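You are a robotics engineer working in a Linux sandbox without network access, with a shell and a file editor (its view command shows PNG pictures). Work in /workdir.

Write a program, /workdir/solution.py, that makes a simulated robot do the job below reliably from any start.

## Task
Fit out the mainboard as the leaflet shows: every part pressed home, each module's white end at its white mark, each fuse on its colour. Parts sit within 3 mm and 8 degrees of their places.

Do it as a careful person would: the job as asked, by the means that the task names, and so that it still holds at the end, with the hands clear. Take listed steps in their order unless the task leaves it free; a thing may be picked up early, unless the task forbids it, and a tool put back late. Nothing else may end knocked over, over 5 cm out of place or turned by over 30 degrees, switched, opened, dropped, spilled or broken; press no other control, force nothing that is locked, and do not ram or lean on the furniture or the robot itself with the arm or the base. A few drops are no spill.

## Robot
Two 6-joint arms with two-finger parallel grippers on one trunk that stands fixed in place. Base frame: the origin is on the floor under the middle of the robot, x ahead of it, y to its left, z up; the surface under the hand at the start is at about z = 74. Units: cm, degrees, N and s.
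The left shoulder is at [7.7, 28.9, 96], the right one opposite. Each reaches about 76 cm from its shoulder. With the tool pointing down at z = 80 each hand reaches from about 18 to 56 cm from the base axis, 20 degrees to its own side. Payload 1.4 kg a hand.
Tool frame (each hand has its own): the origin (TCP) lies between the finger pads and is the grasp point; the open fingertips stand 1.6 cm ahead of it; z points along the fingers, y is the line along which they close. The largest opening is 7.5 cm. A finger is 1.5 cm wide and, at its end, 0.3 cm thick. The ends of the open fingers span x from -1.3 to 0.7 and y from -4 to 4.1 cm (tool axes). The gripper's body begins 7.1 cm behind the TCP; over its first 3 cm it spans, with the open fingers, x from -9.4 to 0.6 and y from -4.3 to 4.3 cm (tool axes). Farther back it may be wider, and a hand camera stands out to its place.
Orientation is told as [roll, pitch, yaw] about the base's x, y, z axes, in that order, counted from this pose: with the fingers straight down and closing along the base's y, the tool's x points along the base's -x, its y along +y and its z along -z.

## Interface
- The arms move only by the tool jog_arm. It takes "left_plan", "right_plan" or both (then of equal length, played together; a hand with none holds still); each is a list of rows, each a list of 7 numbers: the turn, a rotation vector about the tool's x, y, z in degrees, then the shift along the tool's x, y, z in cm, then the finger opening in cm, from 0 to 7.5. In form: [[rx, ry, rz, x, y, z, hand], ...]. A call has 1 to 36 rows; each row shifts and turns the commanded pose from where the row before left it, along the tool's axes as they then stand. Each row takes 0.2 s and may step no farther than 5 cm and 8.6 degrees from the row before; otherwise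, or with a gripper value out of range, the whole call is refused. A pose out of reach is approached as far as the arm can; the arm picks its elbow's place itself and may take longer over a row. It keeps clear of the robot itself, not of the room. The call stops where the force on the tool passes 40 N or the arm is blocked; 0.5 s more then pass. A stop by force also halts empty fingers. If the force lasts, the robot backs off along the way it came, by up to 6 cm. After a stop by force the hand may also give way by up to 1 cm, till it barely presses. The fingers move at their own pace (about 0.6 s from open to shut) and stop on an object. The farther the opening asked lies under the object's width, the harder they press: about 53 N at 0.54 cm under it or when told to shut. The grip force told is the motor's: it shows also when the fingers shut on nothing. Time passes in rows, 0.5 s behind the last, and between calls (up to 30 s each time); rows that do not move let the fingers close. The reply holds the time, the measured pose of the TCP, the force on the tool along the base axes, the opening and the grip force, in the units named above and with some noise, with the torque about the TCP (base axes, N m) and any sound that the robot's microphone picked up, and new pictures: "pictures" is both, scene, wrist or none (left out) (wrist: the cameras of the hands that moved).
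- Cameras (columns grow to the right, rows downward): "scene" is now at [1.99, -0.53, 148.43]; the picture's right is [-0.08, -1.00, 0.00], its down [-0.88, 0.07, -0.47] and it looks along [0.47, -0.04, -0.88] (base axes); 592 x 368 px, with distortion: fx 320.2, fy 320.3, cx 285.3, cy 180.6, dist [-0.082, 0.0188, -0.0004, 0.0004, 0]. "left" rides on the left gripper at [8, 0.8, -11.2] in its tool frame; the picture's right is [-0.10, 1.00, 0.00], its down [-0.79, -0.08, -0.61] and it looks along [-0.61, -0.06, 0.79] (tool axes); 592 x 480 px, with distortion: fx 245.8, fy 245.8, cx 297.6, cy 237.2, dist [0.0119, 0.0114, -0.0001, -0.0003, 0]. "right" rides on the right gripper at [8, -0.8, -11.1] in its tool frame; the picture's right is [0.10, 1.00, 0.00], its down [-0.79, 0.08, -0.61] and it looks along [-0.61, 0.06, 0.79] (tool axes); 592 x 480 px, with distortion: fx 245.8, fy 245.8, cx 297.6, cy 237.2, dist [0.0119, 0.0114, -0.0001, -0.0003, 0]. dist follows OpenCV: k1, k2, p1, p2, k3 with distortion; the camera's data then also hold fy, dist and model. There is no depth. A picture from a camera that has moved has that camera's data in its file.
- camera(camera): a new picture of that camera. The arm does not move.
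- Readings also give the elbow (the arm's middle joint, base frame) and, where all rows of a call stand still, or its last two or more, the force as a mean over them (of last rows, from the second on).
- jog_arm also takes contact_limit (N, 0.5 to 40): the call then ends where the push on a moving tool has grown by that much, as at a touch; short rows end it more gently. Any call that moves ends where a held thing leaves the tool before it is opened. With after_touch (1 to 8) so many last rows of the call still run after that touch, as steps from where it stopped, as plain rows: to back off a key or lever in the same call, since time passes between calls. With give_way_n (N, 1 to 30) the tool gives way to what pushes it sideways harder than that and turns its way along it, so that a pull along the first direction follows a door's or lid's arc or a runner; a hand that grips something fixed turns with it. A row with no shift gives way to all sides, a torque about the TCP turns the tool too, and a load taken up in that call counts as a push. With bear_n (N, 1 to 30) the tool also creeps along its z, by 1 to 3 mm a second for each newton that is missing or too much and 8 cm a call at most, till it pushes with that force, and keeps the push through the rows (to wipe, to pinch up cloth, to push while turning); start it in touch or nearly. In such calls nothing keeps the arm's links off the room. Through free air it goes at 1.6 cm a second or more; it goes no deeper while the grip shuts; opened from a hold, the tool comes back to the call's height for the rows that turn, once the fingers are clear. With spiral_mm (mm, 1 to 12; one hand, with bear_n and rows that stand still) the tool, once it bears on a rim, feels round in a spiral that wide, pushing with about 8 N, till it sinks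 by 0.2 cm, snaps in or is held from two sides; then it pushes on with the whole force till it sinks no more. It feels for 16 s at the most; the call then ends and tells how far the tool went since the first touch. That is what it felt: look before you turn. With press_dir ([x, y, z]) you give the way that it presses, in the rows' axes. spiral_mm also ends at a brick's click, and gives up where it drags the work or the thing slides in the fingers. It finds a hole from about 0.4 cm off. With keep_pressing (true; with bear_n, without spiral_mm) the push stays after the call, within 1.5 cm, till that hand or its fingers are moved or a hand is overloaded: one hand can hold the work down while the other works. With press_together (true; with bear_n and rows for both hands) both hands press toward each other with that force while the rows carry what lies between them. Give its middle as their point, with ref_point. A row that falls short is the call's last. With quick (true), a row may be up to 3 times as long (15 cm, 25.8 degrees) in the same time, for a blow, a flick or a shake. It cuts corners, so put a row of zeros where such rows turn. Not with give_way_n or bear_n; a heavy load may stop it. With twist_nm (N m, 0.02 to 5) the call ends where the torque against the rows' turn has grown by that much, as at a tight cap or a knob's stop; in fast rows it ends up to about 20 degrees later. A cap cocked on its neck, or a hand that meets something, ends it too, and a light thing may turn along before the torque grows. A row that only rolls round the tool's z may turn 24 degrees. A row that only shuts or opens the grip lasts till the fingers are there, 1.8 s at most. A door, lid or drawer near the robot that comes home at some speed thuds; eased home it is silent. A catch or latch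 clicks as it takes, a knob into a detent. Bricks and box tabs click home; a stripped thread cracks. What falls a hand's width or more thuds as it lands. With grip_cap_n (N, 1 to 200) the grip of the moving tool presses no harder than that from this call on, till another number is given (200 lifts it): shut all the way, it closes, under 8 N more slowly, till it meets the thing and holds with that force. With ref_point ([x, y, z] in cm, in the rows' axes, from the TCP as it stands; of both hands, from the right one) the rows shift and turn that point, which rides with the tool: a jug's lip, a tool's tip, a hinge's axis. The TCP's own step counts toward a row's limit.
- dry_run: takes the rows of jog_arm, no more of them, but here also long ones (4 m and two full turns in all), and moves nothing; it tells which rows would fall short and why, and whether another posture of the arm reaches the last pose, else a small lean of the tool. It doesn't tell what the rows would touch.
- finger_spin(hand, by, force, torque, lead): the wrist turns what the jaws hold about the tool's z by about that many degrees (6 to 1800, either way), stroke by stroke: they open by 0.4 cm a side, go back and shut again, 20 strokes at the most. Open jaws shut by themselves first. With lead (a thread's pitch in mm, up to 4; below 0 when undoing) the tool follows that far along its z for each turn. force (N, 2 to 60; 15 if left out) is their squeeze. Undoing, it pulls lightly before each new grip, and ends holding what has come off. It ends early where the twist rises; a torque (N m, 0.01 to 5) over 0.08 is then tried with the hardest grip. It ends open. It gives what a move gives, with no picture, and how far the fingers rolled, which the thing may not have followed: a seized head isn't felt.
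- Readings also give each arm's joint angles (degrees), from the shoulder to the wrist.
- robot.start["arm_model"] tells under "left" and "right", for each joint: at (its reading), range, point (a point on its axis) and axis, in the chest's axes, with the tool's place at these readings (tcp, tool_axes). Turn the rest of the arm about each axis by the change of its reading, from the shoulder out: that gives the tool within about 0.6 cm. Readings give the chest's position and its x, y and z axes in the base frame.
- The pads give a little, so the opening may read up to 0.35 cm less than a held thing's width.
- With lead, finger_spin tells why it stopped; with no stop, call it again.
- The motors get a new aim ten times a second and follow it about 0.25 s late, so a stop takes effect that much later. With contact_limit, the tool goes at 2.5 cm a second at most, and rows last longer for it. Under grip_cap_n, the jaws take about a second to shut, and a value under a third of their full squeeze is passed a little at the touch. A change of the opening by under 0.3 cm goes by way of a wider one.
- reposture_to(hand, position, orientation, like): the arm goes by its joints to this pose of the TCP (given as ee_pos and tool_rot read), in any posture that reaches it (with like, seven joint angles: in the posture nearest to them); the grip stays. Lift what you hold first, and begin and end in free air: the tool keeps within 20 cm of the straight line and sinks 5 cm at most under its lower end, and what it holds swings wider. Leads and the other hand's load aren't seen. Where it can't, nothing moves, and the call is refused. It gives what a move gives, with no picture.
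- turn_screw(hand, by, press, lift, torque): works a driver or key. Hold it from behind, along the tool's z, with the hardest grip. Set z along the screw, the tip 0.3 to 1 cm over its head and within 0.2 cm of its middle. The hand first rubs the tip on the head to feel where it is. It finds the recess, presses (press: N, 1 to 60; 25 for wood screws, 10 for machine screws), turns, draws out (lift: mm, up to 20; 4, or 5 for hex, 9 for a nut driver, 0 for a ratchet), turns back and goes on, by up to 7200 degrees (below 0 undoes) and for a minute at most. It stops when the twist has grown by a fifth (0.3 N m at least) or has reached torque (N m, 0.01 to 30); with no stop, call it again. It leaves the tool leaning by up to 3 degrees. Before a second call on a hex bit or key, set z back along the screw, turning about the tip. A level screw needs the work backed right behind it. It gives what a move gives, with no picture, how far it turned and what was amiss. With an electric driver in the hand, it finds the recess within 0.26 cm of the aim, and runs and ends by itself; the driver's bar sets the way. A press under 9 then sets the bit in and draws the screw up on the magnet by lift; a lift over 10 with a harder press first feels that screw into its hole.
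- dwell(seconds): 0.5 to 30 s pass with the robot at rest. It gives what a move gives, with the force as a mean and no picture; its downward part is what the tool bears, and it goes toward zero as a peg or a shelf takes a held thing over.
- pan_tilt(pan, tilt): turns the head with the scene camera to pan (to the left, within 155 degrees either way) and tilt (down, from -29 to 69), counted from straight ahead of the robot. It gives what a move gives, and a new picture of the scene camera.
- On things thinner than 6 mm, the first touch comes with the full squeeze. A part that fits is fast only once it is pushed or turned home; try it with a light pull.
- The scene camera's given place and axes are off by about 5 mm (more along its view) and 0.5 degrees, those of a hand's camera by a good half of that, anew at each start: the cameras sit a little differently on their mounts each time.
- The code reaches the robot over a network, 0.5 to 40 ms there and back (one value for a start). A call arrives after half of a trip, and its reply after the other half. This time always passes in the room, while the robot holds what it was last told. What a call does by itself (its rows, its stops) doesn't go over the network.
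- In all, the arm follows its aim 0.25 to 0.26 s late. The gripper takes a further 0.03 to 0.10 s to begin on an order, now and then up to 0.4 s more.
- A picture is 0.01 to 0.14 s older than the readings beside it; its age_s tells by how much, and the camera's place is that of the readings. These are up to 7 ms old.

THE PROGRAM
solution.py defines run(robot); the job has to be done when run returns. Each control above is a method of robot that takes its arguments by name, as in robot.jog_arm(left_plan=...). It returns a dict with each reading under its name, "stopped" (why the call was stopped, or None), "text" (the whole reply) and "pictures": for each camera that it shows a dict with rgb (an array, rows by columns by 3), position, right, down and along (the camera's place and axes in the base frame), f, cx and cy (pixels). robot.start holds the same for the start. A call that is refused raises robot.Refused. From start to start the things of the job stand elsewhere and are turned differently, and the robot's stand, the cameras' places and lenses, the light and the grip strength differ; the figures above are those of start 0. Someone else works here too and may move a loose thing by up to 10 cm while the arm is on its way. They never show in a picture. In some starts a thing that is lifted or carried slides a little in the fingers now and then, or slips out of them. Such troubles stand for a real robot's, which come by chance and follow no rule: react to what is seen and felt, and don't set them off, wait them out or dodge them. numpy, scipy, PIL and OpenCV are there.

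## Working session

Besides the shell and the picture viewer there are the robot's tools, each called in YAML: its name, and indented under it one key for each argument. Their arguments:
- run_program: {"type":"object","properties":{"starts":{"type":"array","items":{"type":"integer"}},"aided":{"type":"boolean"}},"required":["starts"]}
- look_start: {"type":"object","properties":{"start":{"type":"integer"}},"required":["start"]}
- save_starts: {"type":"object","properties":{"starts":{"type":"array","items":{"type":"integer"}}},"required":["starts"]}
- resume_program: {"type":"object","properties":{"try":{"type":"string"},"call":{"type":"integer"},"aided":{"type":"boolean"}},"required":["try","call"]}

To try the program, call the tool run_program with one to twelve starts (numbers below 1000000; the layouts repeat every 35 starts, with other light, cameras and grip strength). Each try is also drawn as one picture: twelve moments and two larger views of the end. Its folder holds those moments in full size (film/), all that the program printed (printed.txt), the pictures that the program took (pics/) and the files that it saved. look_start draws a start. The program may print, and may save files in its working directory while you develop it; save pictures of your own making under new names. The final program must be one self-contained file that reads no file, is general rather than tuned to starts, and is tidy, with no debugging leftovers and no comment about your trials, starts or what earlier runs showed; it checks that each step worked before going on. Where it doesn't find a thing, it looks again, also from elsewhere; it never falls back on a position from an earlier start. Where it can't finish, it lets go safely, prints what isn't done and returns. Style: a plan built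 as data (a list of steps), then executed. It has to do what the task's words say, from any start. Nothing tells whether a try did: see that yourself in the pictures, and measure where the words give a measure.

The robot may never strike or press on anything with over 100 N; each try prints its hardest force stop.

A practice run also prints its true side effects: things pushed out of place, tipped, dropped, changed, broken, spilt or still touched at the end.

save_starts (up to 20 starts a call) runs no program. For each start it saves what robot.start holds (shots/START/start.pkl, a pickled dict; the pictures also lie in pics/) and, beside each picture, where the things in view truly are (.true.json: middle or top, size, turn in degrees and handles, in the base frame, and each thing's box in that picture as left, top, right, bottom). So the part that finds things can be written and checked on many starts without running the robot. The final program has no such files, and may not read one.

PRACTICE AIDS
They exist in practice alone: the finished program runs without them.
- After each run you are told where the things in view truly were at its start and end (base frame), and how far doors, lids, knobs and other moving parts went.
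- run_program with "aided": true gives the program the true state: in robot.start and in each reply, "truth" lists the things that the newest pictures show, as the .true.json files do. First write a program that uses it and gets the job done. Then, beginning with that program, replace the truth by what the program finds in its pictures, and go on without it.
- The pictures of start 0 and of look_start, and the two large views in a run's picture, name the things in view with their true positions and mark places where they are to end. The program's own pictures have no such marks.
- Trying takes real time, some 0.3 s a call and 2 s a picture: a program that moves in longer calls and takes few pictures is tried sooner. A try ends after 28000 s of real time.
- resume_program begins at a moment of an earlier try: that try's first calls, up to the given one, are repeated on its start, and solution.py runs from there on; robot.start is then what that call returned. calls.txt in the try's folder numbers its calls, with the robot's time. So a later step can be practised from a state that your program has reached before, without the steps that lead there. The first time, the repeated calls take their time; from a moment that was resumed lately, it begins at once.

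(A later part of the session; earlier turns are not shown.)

View /workdir/v/a.png

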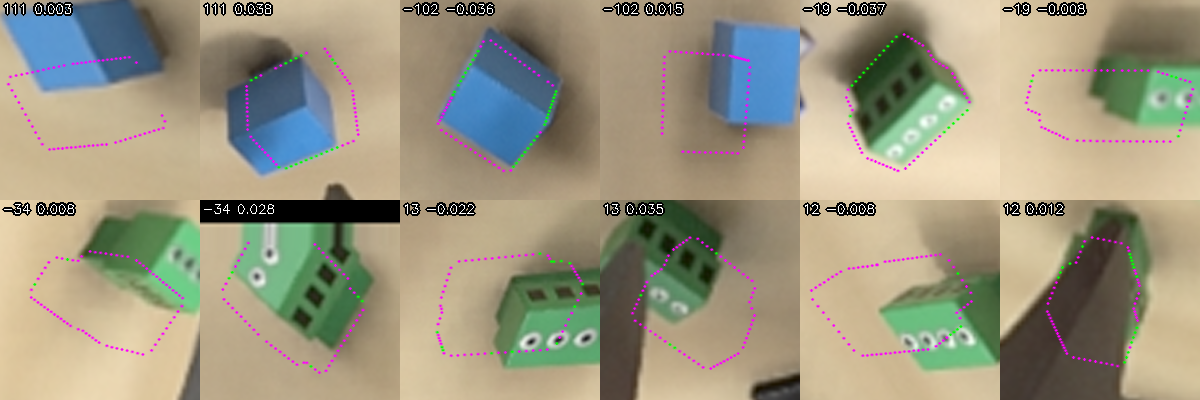

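```bash
cd /workdir && wc -l src/*.py && cat src/s1_geom.py src/s2_shapes.py
```

```text
   92 src/fit_fn.py
   76 src/s1_geom.py
  172 src/s2_shapes.py
  298 src/s3_vision.py
  233 src/s4_arm.py
  140 src/s5_plan.py
   53 src/s6_bench.py
  236 src/s7_job.py
   50 src/shape_cls.py
 1350 total
"""Fit out the mainboard as its leaflet shows.

The hand cameras find the board and the loose parts by matching box models to the pictures, and
the board doubles as the target on which the arms' joint errors are measured.  Each part is picked
up, set down and gripped anew if no single grip serves both the table and the socket, lined up over
its socket by sight, pressed home and checked.  Lengths are in cm; poses are 4 x 4 matrices.
"""
import itertools
from dataclasses import dataclass, field

import cv2
import numpy as np
from scipy.ndimage import maximum_filter1d
from scipy.optimize import least_squares
from scipy.spatial import ConvexHull
from scipy.spatial.transform import Rotation
import sys; sys.path.insert(0, '/workdir'); from dbg import P, Rec, snap, dump, true_near, LAST; G = globals()  #D

# ------------------------------------------------------------------------------------- geometry

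X, Y, Z = np.eye(3)
TOOL_DOWN = np.diag([-1.0, 1.0, -1.0])
TABLE = 74.0


def turn(vector):
    """The rotation matrix of a rotation vector given in degrees."""
    return cv2.Rodrigues(np.radians(np.asarray(vector, float)))[0]


def turn_of(matrix):
    """The rotation vector, in degrees, of a rotation matrix."""
    return Rotation.from_matrix(matrix[:3, :3]).as_rotvec(degrees=True)


def frame(position=(0, 0, 0), rotation=np.eye(3)):
    pose = np.eye(4)
    pose[:3, :3], pose[:3, 3] = rotation, position
    return pose


def inverse(pose):
    return frame(-pose[:3, 3] @ pose[:3, :3], pose[:3, :3].T)


def carry(pose, points):
    return np.asarray(points, float) @ pose[:3, :3].T + pose[:3, 3]


def shifted(pose, shift):
    return frame(shift) @ pose


def nudge(twist):
    """The pose of a small shift (cm) and turn (degrees), six numbers in all."""
    return frame(twist[:3], turn(twist[3:6]))


def twist_between(a, b):
    """The shift and the turn, along the base's axes, that lead from pose a to pose b."""
    return np.r_[b[:3, 3] - a[:3, 3], turn_of(b[:3, :3] @ a[:3, :3].T)]


def norm(vectors):
    return np.linalg.norm(vectors, axis=-1)


def unit(vectors):
    return vectors / (norm(vectors)[..., None] + 1e-12)


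def squared_up(matrix):
    left, _, right = np.linalg.svd(matrix)
    return left @ right


# --------------------------------------------------------------------------------------- shapes

PALETTE = {
    "table": (185, 160, 120), "black": (27, 25, 24), "finger": (48, 45, 42), "grey": (82, 82, 82),
    "white": (200, 196, 188), "pin": (105, 88, 58), "pcb": (105, 32, 38), "red": (185, 42, 38),
    "yellow": (190, 148, 25), "green": (58, 132, 70), "blue": (34, 62, 138), "sky": (62, 122, 190),
    "purple": (58, 32, 76),
}
PAINT = {name: number for number, name in enumerate(PALETTE)}
COLOURS = np.array(list(PALETTE.values()), float)

CUBE = np.array(list(itertools.product((0, 1), repeat=3)))
CUBE_FACES = [(0, 1, 3, 2), (4, 6, 7, 5), (0, 4, 5, 1), (2, 3, 7, 6), (0, 2, 6, 4), (1, 5, 7, 3)]
CUBE_EDGES = [(a, a | bit) for bit in (4, 2, 1) for a in range(8) if not a & bit]


def box(paint, size, z, at=(0, 0)):
    """A solid of the given length and width, between two heights."""
    low = np.array([at[0] - size[0] / 2, at[1] - size[1] / 2, z[0]])
    return PAINT[paint], low + CUBE * [size[0], size[1], z[1] - z[0]]


def pair(paint, size, z, spacing, at=(0, 0)):
    return [box(paint, size, z, (at[0], at[1] + side * spacing / 2)) for side in (-1, 1)]


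class Shape:
    """A rigid thing made of painted six-sided convex solids."""

    def __init__(self, solids, pitch=0.13):
        self.paints = np.array([paint for paint, _ in solids])
        self.corners = np.array([corners for _, corners in solids])
        self.points = self.corners.reshape(-1, 3)
        self.low, self.high = self.points.min(0), self.points.max(0)
        self.middle, self.radius = (self.low + self.high) / 2, norm(self.high - self.low) / 2
        self.faces = self.corners[:, CUBE_FACES]
        normals = unit(np.cross(self.faces[:, :, 2] - self.faces[:, :, 0], self.faces[:, :, 3] - self.faces[:, :, 1]))
        outward = self.faces.mean(2) - self.corners.mean(1)[:, None]
        self.normals = normals * np.sign((normals * outward).sum(2))[..., None]
        self.offsets = np.einsum("sfk,sck->sfc", self.normals, self.corners).max(2)
        spots, ways = [], []
        for a, b in self.corners[:, CUBE_EDGES].reshape(-1, 2, 3):
            length = norm(b - a)
            if length > 0.09:
                count = max(1, round((length - 0.12) / pitch))
                spots += [a + unit(b - a) * (0.06 + (length - 0.12) * (k + 0.5) / count) for k in range(count)]
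                ways += [unit(b - a)] * count
        self.edge_points, self.edge_ways = np.array(spots), np.array(ways)

    def cast(self, eye, rays):
        """How many ray lengths from the eye each ray meets the shape, and on which paint."""
        reach, paint = np.full(len(rays), np.inf), np.zeros(len(rays), int)
        near = norm(np.cross(unit(rays), self.middle - eye)) < self.radius
        slope = self.normals.transpose(1, 0, 2).astype("f4") @ rays[near].T.astype("f4") + np.float32(1e-12)
        steps = (self.offsets - self.normals @ eye).T[..., None].astype("f4") / slope
        enter = np.where(slope < 0, steps, -np.inf).max(0)
        enter[(enter > np.where(slope > 0, steps, np.inf).min(0)) | (enter < 0)] = np.inf
        reach[near], paint[near] = enter.min(0), self.paints[enter.argmin(0)]
        return reach, paint


# A finger's cross-sections along the tool's z: z, least x, most x, inner y and outer y past half the opening.
FINGER = [(1.6, -0.72, 0.56, 0.0, 0.26), (-1.18, -2.96, 0.63, 0.06, 0.7),
          (-4.0, -5.63, 0.6, 0.27, 1.91), (-6.5, -8.5, 0.6, 0.27, 2.6)]
FINGERTIPS = np.array([[-0.72, 0, 1.6], [0.56, 0, 1.6]])
PALM = Shape([box("finger", (10.6, 15.0), (-11.0, -6.0), (-4.3, 0))], pitch=20)
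HAND = Shape([box("finger", (10.0, 9.0), (-11.0, -7.1), (-4.4, 0)), box("finger", (7.0, 7.0), (-19.0, -11.0), (-4.4, 0)),
              box("finger", (2.8, 3.0), (-13.5, -10.3), (8.6, 0)), box("finger", (7.0, 2.0), (-12.8, -11.2), (4.0, 0))], pitch=1.5)


def fingers(gap, pitch=0.13):
    return Shape([(PAINT["finger"], np.array([[ends[k][1 + i], side * (gap / 2 + ends[k][3 + j]), ends[k][0]]
                                              for i, j, k in CUBE]))
                  for side in (-1, 1) for ends in zip(FINGER, FINGER[1:])], pitch)


# The board's frame lies on the table under its middle: x toward the green sockets, y along their row.
DECK = 1.35
AXES_Y = (8.0, 4.0, 0.0, -4.0, -8.0)
FUSE_Y = {"red": -4.4, "blue": -6.7, "yellow": -9.0}
RELAY_X = (-2.3, -5.6)


def board_solids():
    def strips(length, spacing, at):
        return pair("black", (length, 0.48), (DECK, DECK + 0.77), spacing, at)

    def mark(paint, size, at):
        return box(paint, size, (DECK, DECK + 0.01), at)

    solids = [box("black", (15.55, 22.15), (0, 0.42)), box("pcb", (14.4, 21.0), (DECK - 0.16, DECK)),
              *[box("black", (2.4, 2.4), (0, 0.17), (x, 0)) for x in (-8.8, 8.8)],
              *strips(3.94, 1.55, (-4.0, 8.5)), mark("white", (0.43, 1.22), (-6.5, 8.5)),
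              *strips(1.44, 2.2, (-4.2, 4.3)), mark("white", (0.43, 1.22), (-6.0, 4.3))]
    for y in AXES_Y:
        solids += [box("green", (1.23, 2.2), (DECK, DECK + 1.0), (5.55, y)),
                   *strips(2.24, 1.3, (1.2, y)), mark("white", (0.43, 1.22), (-0.245, y))]
    for x in RELAY_X:
        solids += strips(1.34, 1.2, (x, -0.5))
    for colour, y in FUSE_Y.items():
        solids += [mark(colour, (2.9, 1.6), (-4.0, y)), box("black", (1.94, 0.64), (DECK, DECK + 0.8), (-4.0, y))]
    return solids


BOARD = Shape(board_solids(), pitch=0.3)
RACK = Shape([box("white", (3.4, 9.6), (0, 0.4)), *[box("white", (1.94, 0.64), (0.4, 1.15), (0, y)) for y in (-3, 0, 3)]], 0.3)


@dataclass(eq=False)
class Kind:
    """A sort of part.  Its frame lies under its middle, at the tips of its pins, and is parallel
    to the board's once it is seated; a module's white end is its -x end."""
    name: str
    shape: Shape
    hue: str          # the paint that gives it away
    keyed: bool       # whether it has a white end that must face the mark
    rim: float        # height of its socket's rim over the table
    depth: float      # how far it sinks into the socket
    grip: tuple       # the point to take between the pads
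    widths: tuple     # its size along x and y at that point
    lowest: float     # how far down the fingertips reach when they take it upright


def fuse(colour):
    return Kind(f"{colour} fuse", Shape([
        box(colour, (1.9, 0.6), (1.7, 1.9)), box(colour, (1.82, 0.42), (0.63, 1.7)),
        *[box("white", (0.51, 0.08), (0, 0.63), (x, 0)) for x in (-0.46, 0.46)]]),
        colour, False, DECK + 0.8, 0.63, (0, 0, 1.6), (1.9, 0.6), 0.75)


SCREEN = Kind("screen module", Shape([
    box("blue", (2.8, 2.8), (0.84, 1.0)), box("black", (1.86, 2.55), (1.0, 1.4), (0.21, 0)),
    box("white", (0.4, 1.15), (1.0, 1.15), (-1.09, 0)), *pair("black", (1.25, 0.25), (0.6, 0.84), 2.2),
    *pair("pin", (1.05, 0.1), (0, 0.6), 2.2)]),
    "blue", True, DECK + 0.77, 0.6, (0, 0, 0.92), (2.8, 2.8), 0.45)
PROCESSOR = Kind("processor module", Shape([
    box("blue", (4.4, 1.78), (0.84, 1.0)), box("grey", (2.0, 1.45), (1.0, 1.32), (0.62, 0)),
    box("white", (0.78, 0.78), (1.0, 1.4), (-1.83, 0)), *pair("black", (3.74, 0.25), (0.6, 0.84), 1.52),
    *pair("pin", (3.6, 0.1), (0, 0.6), 1.52)]),
    "blue", True, DECK + 0.77, 0.6, (0, 0, 0.92), (4.4, 1.78), 0.45)
DRIVER = Kind("driver module", Shape([
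    box("purple", (2.05, 1.5), (0.88, 1.04)), box("blue", (1.23, 1.24), (1.04, 1.32), (0.26, 0)),
    *[box("blue", (1.23, 0.1), (1.32, 2.26), (0.26, 0.285 * k)) for k in range(-2, 3)],
    box("white", (0.45, 1.05), (1.04, 1.22), (-0.73, 0)), *pair("black", (1.96, 0.23), (0.62, 0.88), 1.27),
    *pair("pin", (1.85, 0.1), (0, 0.62), 1.27)]),
    "blue", True, DECK + 0.77, 0.6, (0.2, 0, 1.65), (1.23, 1.24), 1.35)
RELAY = Kind("relay", Shape([box("sky", (1.5, 1.9), (0.58, 2.15)), *pair("pin", (1.0, 0.1), (0, 0.58), 1.2)]),
             "sky", False, DECK + 0.77, 0.58, (0, 0, 1.4), (1.5, 1.9), 0.9)
PLUG = Kind("terminal plug", Shape([box("green", (1.27, 2.1), (0.83, 2.0)), box("green", (0.9, 1.83), (0, 0.83))]),
            "green", False, DECK + 1.0, 0.83, (0, 0, 1.45), (1.27, 2.1), 1.05)
FUSES = {colour: fuse(colour) for colour in FUSE_Y}
KINDS = [SCREEN, PROCESSOR, DRIVER, RELAY, PLUG, *FUSES.values()]


def resting_poses(shape):
    """The poses, over the origin of a level surface, in which a shape lies firmly; upright first."""
    volumes = np.prod(shape.corners[:, 7] - shape.corners[:, 0], axis=1)
    weight_centre = volumes @ shape.corners.mean(1) / volumes.sum()
    poses = []
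    for plane in np.unique(ConvexHull(shape.points).equations.round(5), axis=0):
        rotation = Rotation.align_vectors([-Z], [plane[:3]])[0].as_matrix()
        points = (shape.points - weight_centre) @ rotation.T
        foot = points[points[:, 2] < points[:, 2].min() + 1e-3, :2]
        if -ConvexHull(foot).equations[:, 2].max() > 0.2 * -points[:, 2].min():
            pose = frame(-(rotation @ shape.middle), rotation)
            poses.append(shifted(pose, -Z * carry(pose, shape.points)[:, 2].min()))
    return sorted(poses, key=lambda pose: -pose[2, 2])


RESTS = {kind: resting_poses(kind.shape) for kind in KINDS}
```

```bash
cd /workdir && cat src/s3_vision.py
```

```text
# --------------------------------------------------------------------------------------- vision

def tint(rgb):
    """Colours as two log ratios and a log brightness, scaled by how much each varies on one surface."""
    red, green, blue = np.moveaxis(np.log(np.asarray(rgb, float) + 10), -1, 0)
    return np.stack([(red - green) / 0.085, (blue - green) / 0.11, (red + green + blue) / 3 / 0.22], -1)


def likeness_table():
    """For every colour of a 64-step cube, how well each paint explains it, in shade or in glare."""
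    cube = tint(np.stack(np.meshgrid(*[np.arange(2, 256, 4)] * 3, indexing="ij"), -1)).astype("f4")
    table = np.zeros((*cube.shape[:3], len(COLOURS)), "f4")
    for name, paint in PAINT.items():
        glares = (0, 25) if name in ("table", "white") else (0, 10, 22) if name in ("black", "finger") else (0, 12, 28, 50, 80)
        shades = (0.6, 0.8, 1.0, 1.3) if name == "white" else (0.3, 0.42, 0.56, 0.75, 1.0, 1.3)
        looks = tint([np.minimum(COLOURS[paint] * shade + glare * shade ** 0.5, 255) for shade in shades for glare in glares])
        distance = np.min([((cube - look.astype("f4")) ** 2).sum(-1) for look in looks], 0)
        table[..., paint] = 1 / (1 + (distance / 4) ** 2)
    return table


LIKENESS = likeness_table()


class View:
    """A picture without its lens distortion and colour cast, and where it was taken from."""

    def __init__(self, picture, pose, hand=()):
        self.pose, self.own_hand = pose, [(shape, inverse(pose) @ its_pose) for shape, its_pose in hand]
        self.f, self.centre = picture["f"], np.array([picture["cx"], picture["cy"]])
        self.size = np.array(picture["rgb"].shape[1::-1])
        lens = np.array([[self.f, 0, picture["cx"]], [0, picture.get("fy", self.f), picture["cy"]], [0, 0, 1]])
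        ideal = np.array([[self.f, 0, picture["cx"]], [0, self.f, picture["cy"]], [0, 0, 1]])
        maps = cv2.initUndistortRectifyMap(lens, np.array(picture.get("dist", [0] * 5), float), None, ideal,
                                           tuple(self.size), cv2.CV_32FC1)
        self.rgb = cv2.remap(picture["rgb"].astype("f4"), *maps, cv2.INTER_CUBIC, None, cv2.BORDER_REPLICATE)
        self.covered = np.zeros(self.rgb.shape[:2], "u1")
        for shape, its_pose in hand:
            for corners in shape.corners:
                cv2.fillConvexPoly(self.covered, self.outline(carry(its_pose, corners)), 1)
        self.covered = cv2.dilate(self.covered, np.ones((7, 7))) > 0
        self.balance()

    def balance(self):
        """Scale the colours so that the bare table has its usual one."""
        red, green, blue = self.rgb[::4, ::4].transpose(2, 0, 1)
        woody = (red > 0.95 * green) & (red < 1.5 * green) & (blue < 0.87 * red) & (blue > 0.42 * green) & (green > 45)
        woody &= ~self.covered[::4, ::4]
        if woody.sum() > 200:
            self.rgb *= (COLOURS[PAINT["table"]] / np.median(self.rgb[::4, ::4][woody], 0)).astype("f4")

    @property
    def hand(self):
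        return [(shape, self.pose @ pose) for shape, pose in self.own_hand]

    @property
    def eye(self):
        return self.pose[:3, 3]

    def project(self, points):
        local = (np.asarray(points, float) - self.eye) @ self.pose[:3, :3]
        return self.centre + self.f * local[..., :2] / np.maximum(local[..., 2:], 0.2), local[..., 2]

    def outline(self, points):
        return cv2.convexHull(self.project(points)[0].round().astype("i4"))

    def rays(self, pixels):
        flat = (np.asarray(pixels, float) - self.centre) / self.f
        return np.concatenate([flat, np.ones_like(flat[..., :1])], -1) @ self.pose[:3, :3].T

    def on_level(self, pixels, height):
        """Where the rays of some pixels come down to a height."""
        rays = self.rays(pixels)
        return self.eye + rays * (height - self.eye[2]) / np.minimum(rays[..., 2:], -1e-3)

    def holds(self, pixels, margin=4):
        return ((pixels > margin) & (pixels < self.size - 1 - margin)).all(-1)

    def sees(self, points, margin=4):
        """Whether points are in the picture and not behind the hand."""
        pixels, depth = self.project(points)
        columns, rows = np.moveaxis(np.clip(pixels, 0, self.size - 1).astype(int), -1, 0)
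        return self.holds(pixels, margin) & (depth > 2) & ~self.covered[rows, columns]

    def likeness(self, pixels):
        """How well each paint explains the colours at a grid of pixels; nothing where they are hidden."""
        grid = np.asarray(pixels, "f4")
        rgb = cv2.remap(self.rgb, grid, None, cv2.INTER_LINEAR)
        shown = cv2.remap((~self.covered).astype("u1"), grid, None, cv2.INTER_NEAREST)
        return LIKENESS[tuple(np.moveaxis(np.clip(rgb // 4, 0, 63).astype(int), -1, 0))] * shown[..., None]


def cast(things, eye, rays):
    """Like Shape.cast for a list of (shape, pose); what hits none of them sees the table."""
    reach, paint = np.full(len(rays), np.inf), np.full(len(rays), PAINT["table"])
    for shape, pose in things:
        its_reach, its_paint = shape.cast(carry(inverse(pose), eye), rays @ pose[:3, :3])
        paint = np.where(its_reach < reach, its_paint, paint)
        reach = np.minimum(reach, its_reach)
    return reach, paint


@dataclass
class Edges:
    """Where a picture shows the edges of a model, measured across each edge in pixels."""
    index: np.ndarray
    offset: np.ndarray
    weight: np.ndarray
    slopes: np.ndarray  # the offset that each part of a twist of the model, and a blur bias, explains


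def find_edges(view, shape, pose, others, search):
    """Look up to `search` pixels to either side of each visible edge for its change of colour."""
    things, eye = [(shape, pose), *others, *view.hand], view.eye
    points = carry(pose, shape.edge_points)
    pixels, depth = view.project(points)
    index = np.flatnonzero(view.holds(pixels) & (depth > 2))
    index = index[cast(things, eye, points[index] - eye)[0] > 1 - 0.01 / depth[index]]
    rays = points[index] - eye
    across = np.cross(unit(rays), shape.edge_ways[index] @ pose[:3, :3].T)
    aside = unit(across) * depth[index, None] / view.f
    sides = cast(things, eye, np.vstack([rays + k * aside for k in (-1.2, -0.5, -0.03, 0.03, 0.5, 1.2)]))[1].reshape(6, -1)
    keep = (sides[0] == sides[1]) & (sides[2] != sides[3]) & (sides[4] == sides[5]) & (sides[0] != sides[5])
    keep &= (sides != PAINT["pin"]).all(0) & (norm(across) > 0.3)
    index, across, sides = index[keep], unit(across[keep]), sides[:, keep]
    if not len(index):
        return Edges(index, np.zeros(0), np.zeros(0), np.zeros((0, 7)))
    gradient = (across @ view.pose[:3, :3])[:, :2]
    normal = unit(gradient)
    steps = np.arange(-search - 1.5, search + 1.51, 0.5)
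    profile = 0
    for along in (-0.8, 0, 0.8):
        grid = (pixels[index] + along * normal[:, ::-1] * [1, -1])[:, None] + steps[:, None] * normal[:, None]
        profile = profile + cv2.remap(view.rgb, grid.astype("f4"), None, cv2.INTER_CUBIC, None, cv2.BORDER_REPLICATE) / 3
    expected = unit(COLOURS[sides[5]] - COLOURS[sides[0]])
    change = profile[:, 4:] - profile[:, :-4]
    response = (change * expected[:, None]).sum(2)
    inner, steps = response[:, 1:-1], steps[3:-3]
    peaks = (inner >= response[:, :-2]) & (inner > response[:, 2:]) & (inner > 6)
    merit = peaks * np.abs(inner) ** 1.5 / (norm(change)[:, 1:-1] + 1e-6) * np.exp(-0.5 * (steps / search) ** 2)
    best, rows = merit.argmax(1), np.arange(len(index))
    before, peak, after = (response[rows, best + k] for k in range(3))
    found = merit.max(1) > 0
    offset = found * (steps[best] + 0.25 * (before - after) / np.minimum(before - 2 * peak + after, -1e-6))
    push = across @ pose[:3, :3] * (view.f / depth[index] / norm(gradient))[:, None]
    lever = np.radians(np.cross(shape.edge_points[index] - shape.middle, push))
    return Edges(index, offset, found * np.clip(peak / 30, 0, 1), np.c_[push, lever, expected.sum(1) / 3 ** 0.5])


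@dataclass
class Fit:
    pose: np.ndarray
    share: float  # of the edge points in sight, the share that lies on an edge of the picture
    count: int
    spread: np.ndarray = None  # covariance of a twist about the shape's middle, in its own axes


def fit(shape, pose, views, others=(), slack=None, searches=(4, 3, 2, 2), expected=None):
    """Move a shape until its edges lie on those in the views.

    `slack` is the covariance (or the six deviations) of a twist about the shape's middle, along
    the base's axes, by which the result may plausibly differ from the `expected` pose.
    """
    slack = np.array([2, 2, 2, 10, 10, 10.0]) if slack is None else np.asarray(slack, float)
    slack = np.diag(slack ** 2) if slack.ndim == 1 else slack
    centre = frame(shape.middle)
    expected = (pose if expected is None else expected) @ centre
    for search in searches:
        found = [find_edges(view, shape, pose, others, search) for view in views]
        offset, weight, slopes = (np.concatenate([getattr(e, k) for e in found]) for k in ("offset", "weight", "slopes"))
        axes = np.kron(np.eye(2), pose[:3, :3])
        prior = np.diag([0.0] * 6 + [1 / 0.2 ** 2])
        prior[:6, :6] = axes.T @ np.linalg.inv(slack) @ axes
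        pull = prior @ np.r_[twist_between(pose @ centre, expected) @ axes, 0]
        step = np.zeros(7)
        for scale in np.maximum(search / np.array([1.5, 2, 3, 4, 5, 6, 6]), 0.4):
            trust = weight / (1 + ((offset - slopes @ step) / scale) ** 2) / (1.5 * scale) ** 2
            information = slopes.T @ (slopes * trust[:, None]) + prior
            step = np.linalg.solve(information, slopes.T @ (trust * offset) + pull)
        pose = pose @ centre @ nudge(step) @ inverse(centre)
    good = (weight > 0) & (np.abs(offset - slopes @ step) < 0.7)
    return Fit(pose, good.sum() / max(len(good), 1), good.sum(), np.linalg.inv(information)[:6, :6])


class Patch:
    """A piece of a view, on a coarse grid, in which poses of shapes are tried out by their colours."""

    def __init__(self, view, points, reach, others=(), cells=34):
        self.view = view
        pixels, depth = view.project(points)
        low, high = np.maximum(pixels.min(0), -40), np.minimum(pixels.max(0), view.size + 40)
        self.stride = max(0.8, np.sqrt(np.prod(np.maximum(high - low, 8))) / cells)
        self.margin = int(np.ceil(reach * view.f / max(depth.mean(), 5) / self.stride))
        counts = np.maximum((high - low) // self.stride, 2) + 2 * self.margin + 1
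        grid = low + self.stride * (np.stack(np.meshgrid(*map(np.arange, counts)), -1) - self.margin)
        self.inner = (slice(self.margin, -self.margin),) * 2
        self.rays = view.rays(grid[self.inner])
        self.likeness = view.likeness(grid)
        self.shown = (self.likeness.sum(2) > 0).astype("f4")
        reach, behind = cast(others, view.eye, view.rays(grid).reshape(-1, 3))
        plain = np.take_along_axis(self.likeness, behind.reshape(*grid.shape[:2], 1), 2)[..., 0]
        self.plain = np.maximum(plain, self.likeness[..., PAINT["table"]])

    def paints(self, shape, pose):
        return cast([(shape, pose)], self.view.eye, self.rays.reshape(-1, 3))[1].reshape(self.rays.shape[:2])

    def slide(self, shape, pose, weights=None):
        """Slide a pose sideways to where it best explains the patch; give its merit and the new pose."""
        paints = self.paints(shape, pose)
        merit = np.zeros((2 * self.margin + 1,) * 2, "f4")
        for paint in set(np.unique(paints)) - {PAINT["table"], PAINT["pin"]}:
            gain = (self.likeness[..., paint] - self.plain) * (weights or {}).get(paint, 1)
            merit += cv2.matchTemplate(gain, (paints == paint).astype("f4"), cv2.TM_CCORR)
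        _, best, _, where = cv2.minMaxLoc(merit)
        middle = carry(pose, shape.middle)
        pixel = self.view.project(middle)[0] + (np.array(where) - self.margin) * self.stride
        return best * self.stride ** 2, shifted(pose, self.view.on_level(pixel, middle[2]) - middle)

    def agreement(self, shape, pose, hue):
        """From 0 to 1: how well a pose's colours match the patch, with none of its hue left over around it."""
        paints = self.paints(shape, pose)
        likeness, plain, shown = self.likeness[self.inner], self.plain[self.inner], self.shown[self.inner]
        body = (paints != PAINT["table"]) & (paints != PAINT["pin"])
        weight = np.where(paints == PAINT["white"], 2, 1) * body * shown
        matched = np.take_along_axis(likeness, paints[..., None], 2)[..., 0]
        width = max(2, round(0.22 * np.sqrt(body.sum())))
        ring = cv2.dilate(body.astype("u1"), np.ones((2 * width + 1,) * 2)) > cv2.dilate(body.astype("u1"), np.ones((3, 3)))
        spill = (ring * np.clip(likeness[..., PAINT[hue]] - plain, 0, 1)).sum()
        return (weight * matched).sum() / (weight.sum() + 1.5 * spill + 0.5 * (body * (1 - shown)).sum() + 1)


def spun(pose, shape, angle):
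    """A pose turned about the vertical through the shape's middle."""
    middle = carry(pose, shape.middle)
    return frame(middle, turn(Z * angle)) @ frame(-middle) @ pose


def locate_board(view, pose, reach, angles=(0,), others=()):
    """Fit the board in a view from a guess that may be `reach` cm off."""
    accents = {PAINT[name]: 4 for name in ("green", "blue", "yellow", "red", "white")}
    patch = Patch(view, carry(pose, BOARD.points), reach, cells=110)
    _, pose = max((patch.slide(BOARD, spun(pose, BOARD, angle), accents) for angle in angles), key=lambda m: m[0])
    slack = [2, 2, 1, 4, 4, 5] if view.own_hand else [2, 2, 0.3, 0.3, 0.3, 6]
    return fit(BOARD, pose, [view], others, slack, (10, 8, 6, 4, 3, 2, 2) if view.own_hand else (4, 3, 2, 2))


@dataclass(eq=False)
class Part:
    kind: Kind
    pose: np.ndarray
    quality: float = 1.0

    @property
    def middle(self):
        return carry(self.pose, self.kind.shape.middle)

    @property
    def thing(self):
        return self.kind.shape, self.pose


def identify(view, spot, level, kinds, others=(), reach=1.0, toppled=False):
    """The part that best explains what a view shows around a spot on a level surface, or None."""
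    half = max(kind.shape.radius for kind in kinds) + 0.2
    foot = np.array([spot[0], spot[1], level])
    patch = Patch(view, foot + (CUBE - [0.5, 0.5, 0]) * [1.7 * half, 1.7 * half, 2.2], reach, others)
    guesses = []
    for kind in kinds:
        rests = RESTS[kind] if toppled or kind in FUSES.values() else RESTS[kind][:1]
        for rest in rests:
            symmetric = not kind.keyed and abs(rest[2, 2]) > 0.99
            if kind.keyed or rest[2, 0] + rest[2, 1] > -1e-3:
                for angle in range(0, 180 if symmetric else 360, 15):
                    pose = frame(foot, turn(Z * angle)) @ rest
                    guesses.append((*patch.slide(kind.shape, pose, {PAINT["white"]: 2}), kind))
    guesses.sort(key=lambda guess: -guess[0])
    tried, best = [], None
    for merit, pose, kind in guesses:
        if merit < 0.7 * guesses[0][0] or merit <= 0 or len(tried) == 6:
            break
        if any(kind is other and norm(turn_of(inverse(pose) @ its_pose)) < 20 for other, its_pose in tried):
            continue
        tried.append((kind, pose))
        found = fit(kind.shape, pose, [view], others, [0.6, 0.6, 0.15, 1, 1, 10], (4, 3, 2))
        part = Part(kind, found.pose)
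        part.quality = judge(view, part, found, others)
        if best is None or part.quality > best.quality:
            best = part
    return best


def judge(view, part, found, others=()):
    """From 0 to 1: how well a fitted part agrees with a view in its edges and in its colours."""
    shape = part.kind.shape
    patch = Patch(view, carry(part.pose, shape.middle + (shape.high - shape.low + 1) * (CUBE - 0.5)), 0.01, others, 44)
    return float(np.sqrt(patch.agreement(shape, part.pose, part.kind.hue) * found.share * min(1, found.count / 15)))
```

```bash
cd /workdir && cat src/s4_arm.py
```

```text
# ----------------------------------------------------------------------------------------- arms

JOINTS = [0, 1, 3, 4, 5, 6]
SQUARE = np.array([0, 0, 90, 90, 90, 0.0])  # the posture in which every joint lies along a base axis
WIDEST = 7.5


class Trouble(Exception):
    """Something did not go as planned."""


class Stopped(Trouble):
    """A move ended early."""


class Linkage:
    """An arm's geometry: a turret, three joints in one upright plane, and two more at the wrist."""

    def __init__(self, model, chest):
        self.at, self.limits = np.array(model["at"])[JOINTS], np.array(model["range"])[JOINTS]
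        self.points = carry(chest, np.array(model["point"])[JOINTS])
        self.axes = unit(np.array(model["axis"])[JOINTS]) @ chest[:3, :3].T
        self.end = chest @ frame(model["tcp"], squared_up(np.array(model["tool_axes"]).T))
        (self.points, self.axes, self.end), self.at = self.chain(SQUARE), SQUARE
        self.wrist = np.r_[self.points[5, :2], self.points[4, 2]]

    def chain(self, angles):
        """Each joint's point and axis, and the tool's pose."""
        pose, points, axes = np.eye(4), [], []
        for point, axis, change in zip(self.points, self.axes, angles - self.at):
            points.append(carry(pose, point))
            axes.append(pose[:3, :3] @ axis)
            pose = pose @ frame(point, turn(axis * change)) @ frame(-point)
        return np.array(points), np.array(axes), pose @ self.end

    def solve(self, poses):
        """The joint angles for one tool pose or a stack of them; the arm is stretched for one too far."""
        def flat(vector):
            return vector[0] + 1j * vector[2]

        rotation = poses[..., :3, :3] @ self.end[:3, :3].T
        out = poses[..., :3, 3] + rotation @ (self.wrist - self.end[:3, 3]) - self.points[0]
        heading = np.arctan2(out[..., 1], out[..., 0])
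        cos, sin = np.cos(heading), np.sin(heading)
        pitch = np.arctan2(cos * rotation[..., 0, 2] + sin * rotation[..., 1, 2], rotation[..., 2, 2])
        side = cos[..., None] * rotation[..., 1, :] - sin[..., None] * rotation[..., 0, :]
        roll, spin = -np.arcsin(np.clip(side[..., 2], -1, 1)), np.arctan2(side[..., 0], side[..., 1])
        upper, fore = flat(self.points[2] - self.points[1]), flat(self.points[3] - self.points[2])
        span = (norm(out[..., :2]) + 1j * out[..., 2] + flat(self.points[0] - self.points[1])
                + flat(self.points[3] - self.wrist) * np.exp(-1j * pitch))
        fold = (abs(span) ** 2 - abs(upper) ** 2 - abs(fore) ** 2) / (2 * abs(upper * fore))
        elbow = np.angle(fore / upper) + np.arccos(np.clip(fold, -1, 1))
        shoulder = np.angle((upper + fore * np.exp(-1j * elbow)) / span)
        signs = np.sign((self.axes * [Z, Y, Y, Y, X, Z]).sum(1))
        return SQUARE + signs * np.degrees(np.stack([heading, shoulder, elbow, pitch - shoulder - elbow, roll, spin], -1))


def camera_pose(picture):
    return frame(picture["position"], squared_up(np.array([picture["right"], picture["down"], picture["along"]]).T))


def between(a, b, shift, angle):
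    """Evenly spaced poses from just after a up to b, at most `shift` cm and `angle` degrees apart."""
    twist = twist_between(a, b)
    count = int(max(norm(twist[:3]) / shift, norm(twist[3:]) / angle)) + 1
    return [frame(a[:3, 3] + twist[:3] * k / count, turn(twist[3:] * k / count) @ a[:3, :3]) for k in range(1, count + 1)]


class Arm:
    """One arm.  Poses given to it and told by it are true ones: its readings are corrected by `errors`."""

    # Six joint offsets, the wrist's sag per 10 cm of overhang, and a twist between flange and fingers.
    USUAL_ERRORS = np.array([0, 0, 0, 0, 0, 0, 0.7, 0, 0, 0, 0, 0, 0])
    ERROR_SPREAD = np.array([3, 3, 3, 3, 3, 3, 0.3, 0.1, 0.1, 0.1, 0.3, 0.3, 0.3])
    STIFFNESS = np.array([80, 80, 80, 12, 12, 12.0])  # of the joints, in N m a radian

    def __init__(self, robot, side):
        self.robot, self.side, start = robot, side, robot.start
        self.linkage = Linkage(start["arm_model"][side], frame(start["chest position"], np.array(start["chest axes"]).T))
        self.errors, self.opening = self.USUAL_ERRORS, WIDEST
        self.note(start)
        self.rebase()
        self.mount = self.given_mount = inverse(self.read) @ camera_pose(start["pictures"][side])

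    def note(self, reply):
        rotation = Rotation.from_euler("xyz", reply[f"{self.side}_tool_rot"], degrees=True).as_matrix()
        self.read = frame(reply[f"{self.side}_ee_pos"], rotation @ TOOL_DOWN)
        self.gap, self.lift = reply[f"{self.side}_finger_gap"], reply[f"{self.side}_ft_force"][2]

    @property
    def tool(self):
        return self.corrected(self.read, self.errors)

    def corrected(self, read, errors):
        """The true pose of the tool for a pose as it is read."""
        angles = self.linkage.solve(read)
        points, axes, ideal = self.linkage.chain(angles)
        overhang = np.cross(carry(ideal, (-3, 0, -9)) - points[3], -Z) @ axes[3] / 10
        true = self.linkage.chain(angles + errors[:6] + np.eye(6)[3] * errors[6] * overhang)[2]
        return true @ inverse(ideal) @ read @ nudge(errors[7:])

    def angles(self, poses):
        """The joint readings, near enough, at true poses."""
        return self.linkage.solve(poses) - self.errors[:6]

    def as_read(self, pose):
        """The reading at which the tool has a true pose."""
        read = self.linkage.chain(self.angles(pose))[2]
        for _ in range(2):
            read = pose @ inverse(self.corrected(read, self.errors)) @ read
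        return read

    def ease(self, poses):
        """About how many degrees the arm keeps from its joints' limits, full stretch and the trunk."""
        angles, limits = self.angles(poses), self.linkage.limits
        room = np.minimum(angles - limits[:, 0], limits[:, 1] - angles).min(-1)
        rear = (poses @ np.array([[9, -4.4, -4.4], [0, 0, 0], [-12, -17, -24], [1, 1, 1]]))[..., :2, :]
        trunk = np.hypot(rear[..., 0, :], np.maximum(abs(rear[..., 1, :]) - 30, 0)).min(-1)
        return np.minimum.reduce([room - 6, (angles[..., 2] - 28) / 2, (trunk - 18) * 3])

    def follow(self, path, rest=0):
        """Lead the commanded pose through poses that are given as read."""
        steps = [inverse(a) @ b for a, b in zip([self.aim, *path], path)] + [np.eye(4)] * rest
        rows = [[*map(float, turn_of(step)), *map(float, step[:3, 3]), float(self.opening)] for step in steps]
        for first in range(0, len(rows), 36):
            reply = self.robot.jog_arm(**{f"{self.side}_plan": rows[first:first + 36]}, pictures="none")
            self.note(reply)
            if reply["stopped"]:
                self.rebase()
                raise Stopped(reply["stopped"])
        self.aim = [self.aim, *path][-1]

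    def rebase(self):
        """In free air: count further moves from where the tool has got to, which makes up for its lag."""
        self.aim = self.slack_aim = self.read

    def lead(self, poses, pace):
        """The path that takes off any push and then joins true poses by straight lines, `pace` cm a row."""
        path = [] if self.aim is self.slack_aim else between(self.aim, self.slack_aim, 3, 7)
        for pose in poses:
            path += between(self.slack_aim, read := self.as_read(pose), pace, 8)
            self.slack_aim = read
        return path

    def move(self, *poses, pace=1.5, rest=0):
        self.follow(self.lead(poses, pace), rest)
        self.slack_aim = self.aim

    def wound(self, point, force):
        """The aim that winds the soft joints up so that a point of the blocked tool pushes with a force."""
        angles = self.linkage.solve(self.slack_aim)
        points, axes, tool = self.linkage.chain(angles)
        torques = np.cross(axes, carry(tool, point) - points) @ force / 100
        return self.linkage.chain(angles + np.degrees(torques / self.STIFFNESS))[2] @ inverse(tool) @ self.slack_aim

    def press(self, pose, point, forces, rise=0.0, stir=0.0, twist=0.0):
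        """Come down on a pose from `rise` cm above and push a point of the tool down with each force in turn.

        Meanwhile the aim circles by `stir` cm and swings about the upright by `twist` degrees.
        """
        if rise:
            path = self.lead([shifted(pose, Z * rise)], 2)
            self.aim, start = self.slack_aim, self.aim
            path, self.aim = path + self.lead([pose], 0.4), start
        else:
            path, self.slack_aim = [], self.as_read(pose)
        for k, force in enumerate(forces):
            phase, fade = k * np.pi / 3, min(1, (len(forces) - 1 - k) / 3)
            aim = self.wound(point, -Z * force)
            centre = frame(carry(aim, point))
            aim = centre @ nudge(fade * np.array([stir * np.cos(phase), stir * np.sin(phase), 0, 0, 0, twist * np.sin(1.5 * phase)])) @ inverse(centre) @ aim
            path += between([self.aim, *path][-1], aim, 4, 8)
        self.follow(path, rest=1)

    def set_opening(self, opening):
        self.opening = float(np.clip(opening, 0, WIDEST))
        self.follow([], rest=1)

    def route(self, pose):
        """The true poses by which evenly turning joints would take the tool to a pose."""
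        first, last = self.angles(self.tool), self.angles(pose)
        shares = np.linspace(0, 1, int(abs(last - first).max() / 3) + 2)
        return [self.linkage.chain(first + share * (last - first) + self.errors[:6])[2] for share in shares]

    def picture(self):
        picture = self.robot.camera(camera=self.side)["pictures"][self.side]
        self.read = camera_pose(picture) @ inverse(self.given_mount)
        return picture

    def look(self):
        return self.view(self.picture())

    def view(self, picture):
        tool = self.tool
        return View(picture, tool @ self.mount, [(fingers(self.gap), tool), (PALM, tool)])

    def find_fingers(self, pictures):
        """Correct the camera's place on the hand by where it sees the wide open fingers."""
        shape = fingers(WIDEST)
        near_tips = shape.edge_points[:, 2] > -4
        shape.edge_points, shape.edge_ways = shape.edge_points[near_tips], shape.edge_ways[near_tips]
        views = [View(picture, self.mount) for picture in pictures]
        found = fit(shape, np.eye(4), views, slack=[0.3, 0.3, 0.3, 0.15, 0.15, 0.15], searches=(7, 5, 3, 2, 2))
        self.mount = inverse(found.pose) @ self.mount
        return found


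def calibrate(arms, rough, sightings):
    """Fit the arms' errors, and the board's pose from a rough one, to a list of sightings of the board.

    A sighting holds the arm, its reading and the board's pose in its camera's frame.
    """
    count = len(Arm.USUAL_ERRORS)

    def board_pose(values):
        return frame(values[:3], turn(Z * values[3]))

    def misfit(values):
        errors = dict(zip(arms, values[4:].reshape(-1, count)))
        terms = [(values[:4] - guess[:4]) / [1, 1, 0.2, 0.6]]
        terms += [(errors[arm] - Arm.USUAL_ERRORS) / Arm.ERROR_SPREAD for arm in arms]
        for arm, read, seen in sightings:
            board = arm.corrected(read, errors[arm]) @ arm.mount @ seen
            terms.append(twist_between(board, board_pose(values)) / ([0.12] * 3 + [0.25] * 3))
        return np.concatenate(terms)

    guess = np.r_[rough[:3, 3], turn_of(rough)[2], np.concatenate([arm.errors for arm in arms])]
    values = least_squares(misfit, guess, loss="soft_l1", ftol=1e-5).x
    for arm, errors in zip(arms, values[4:].reshape(-1, count)):
        arm.errors = errors
    return board_pose(values)
```

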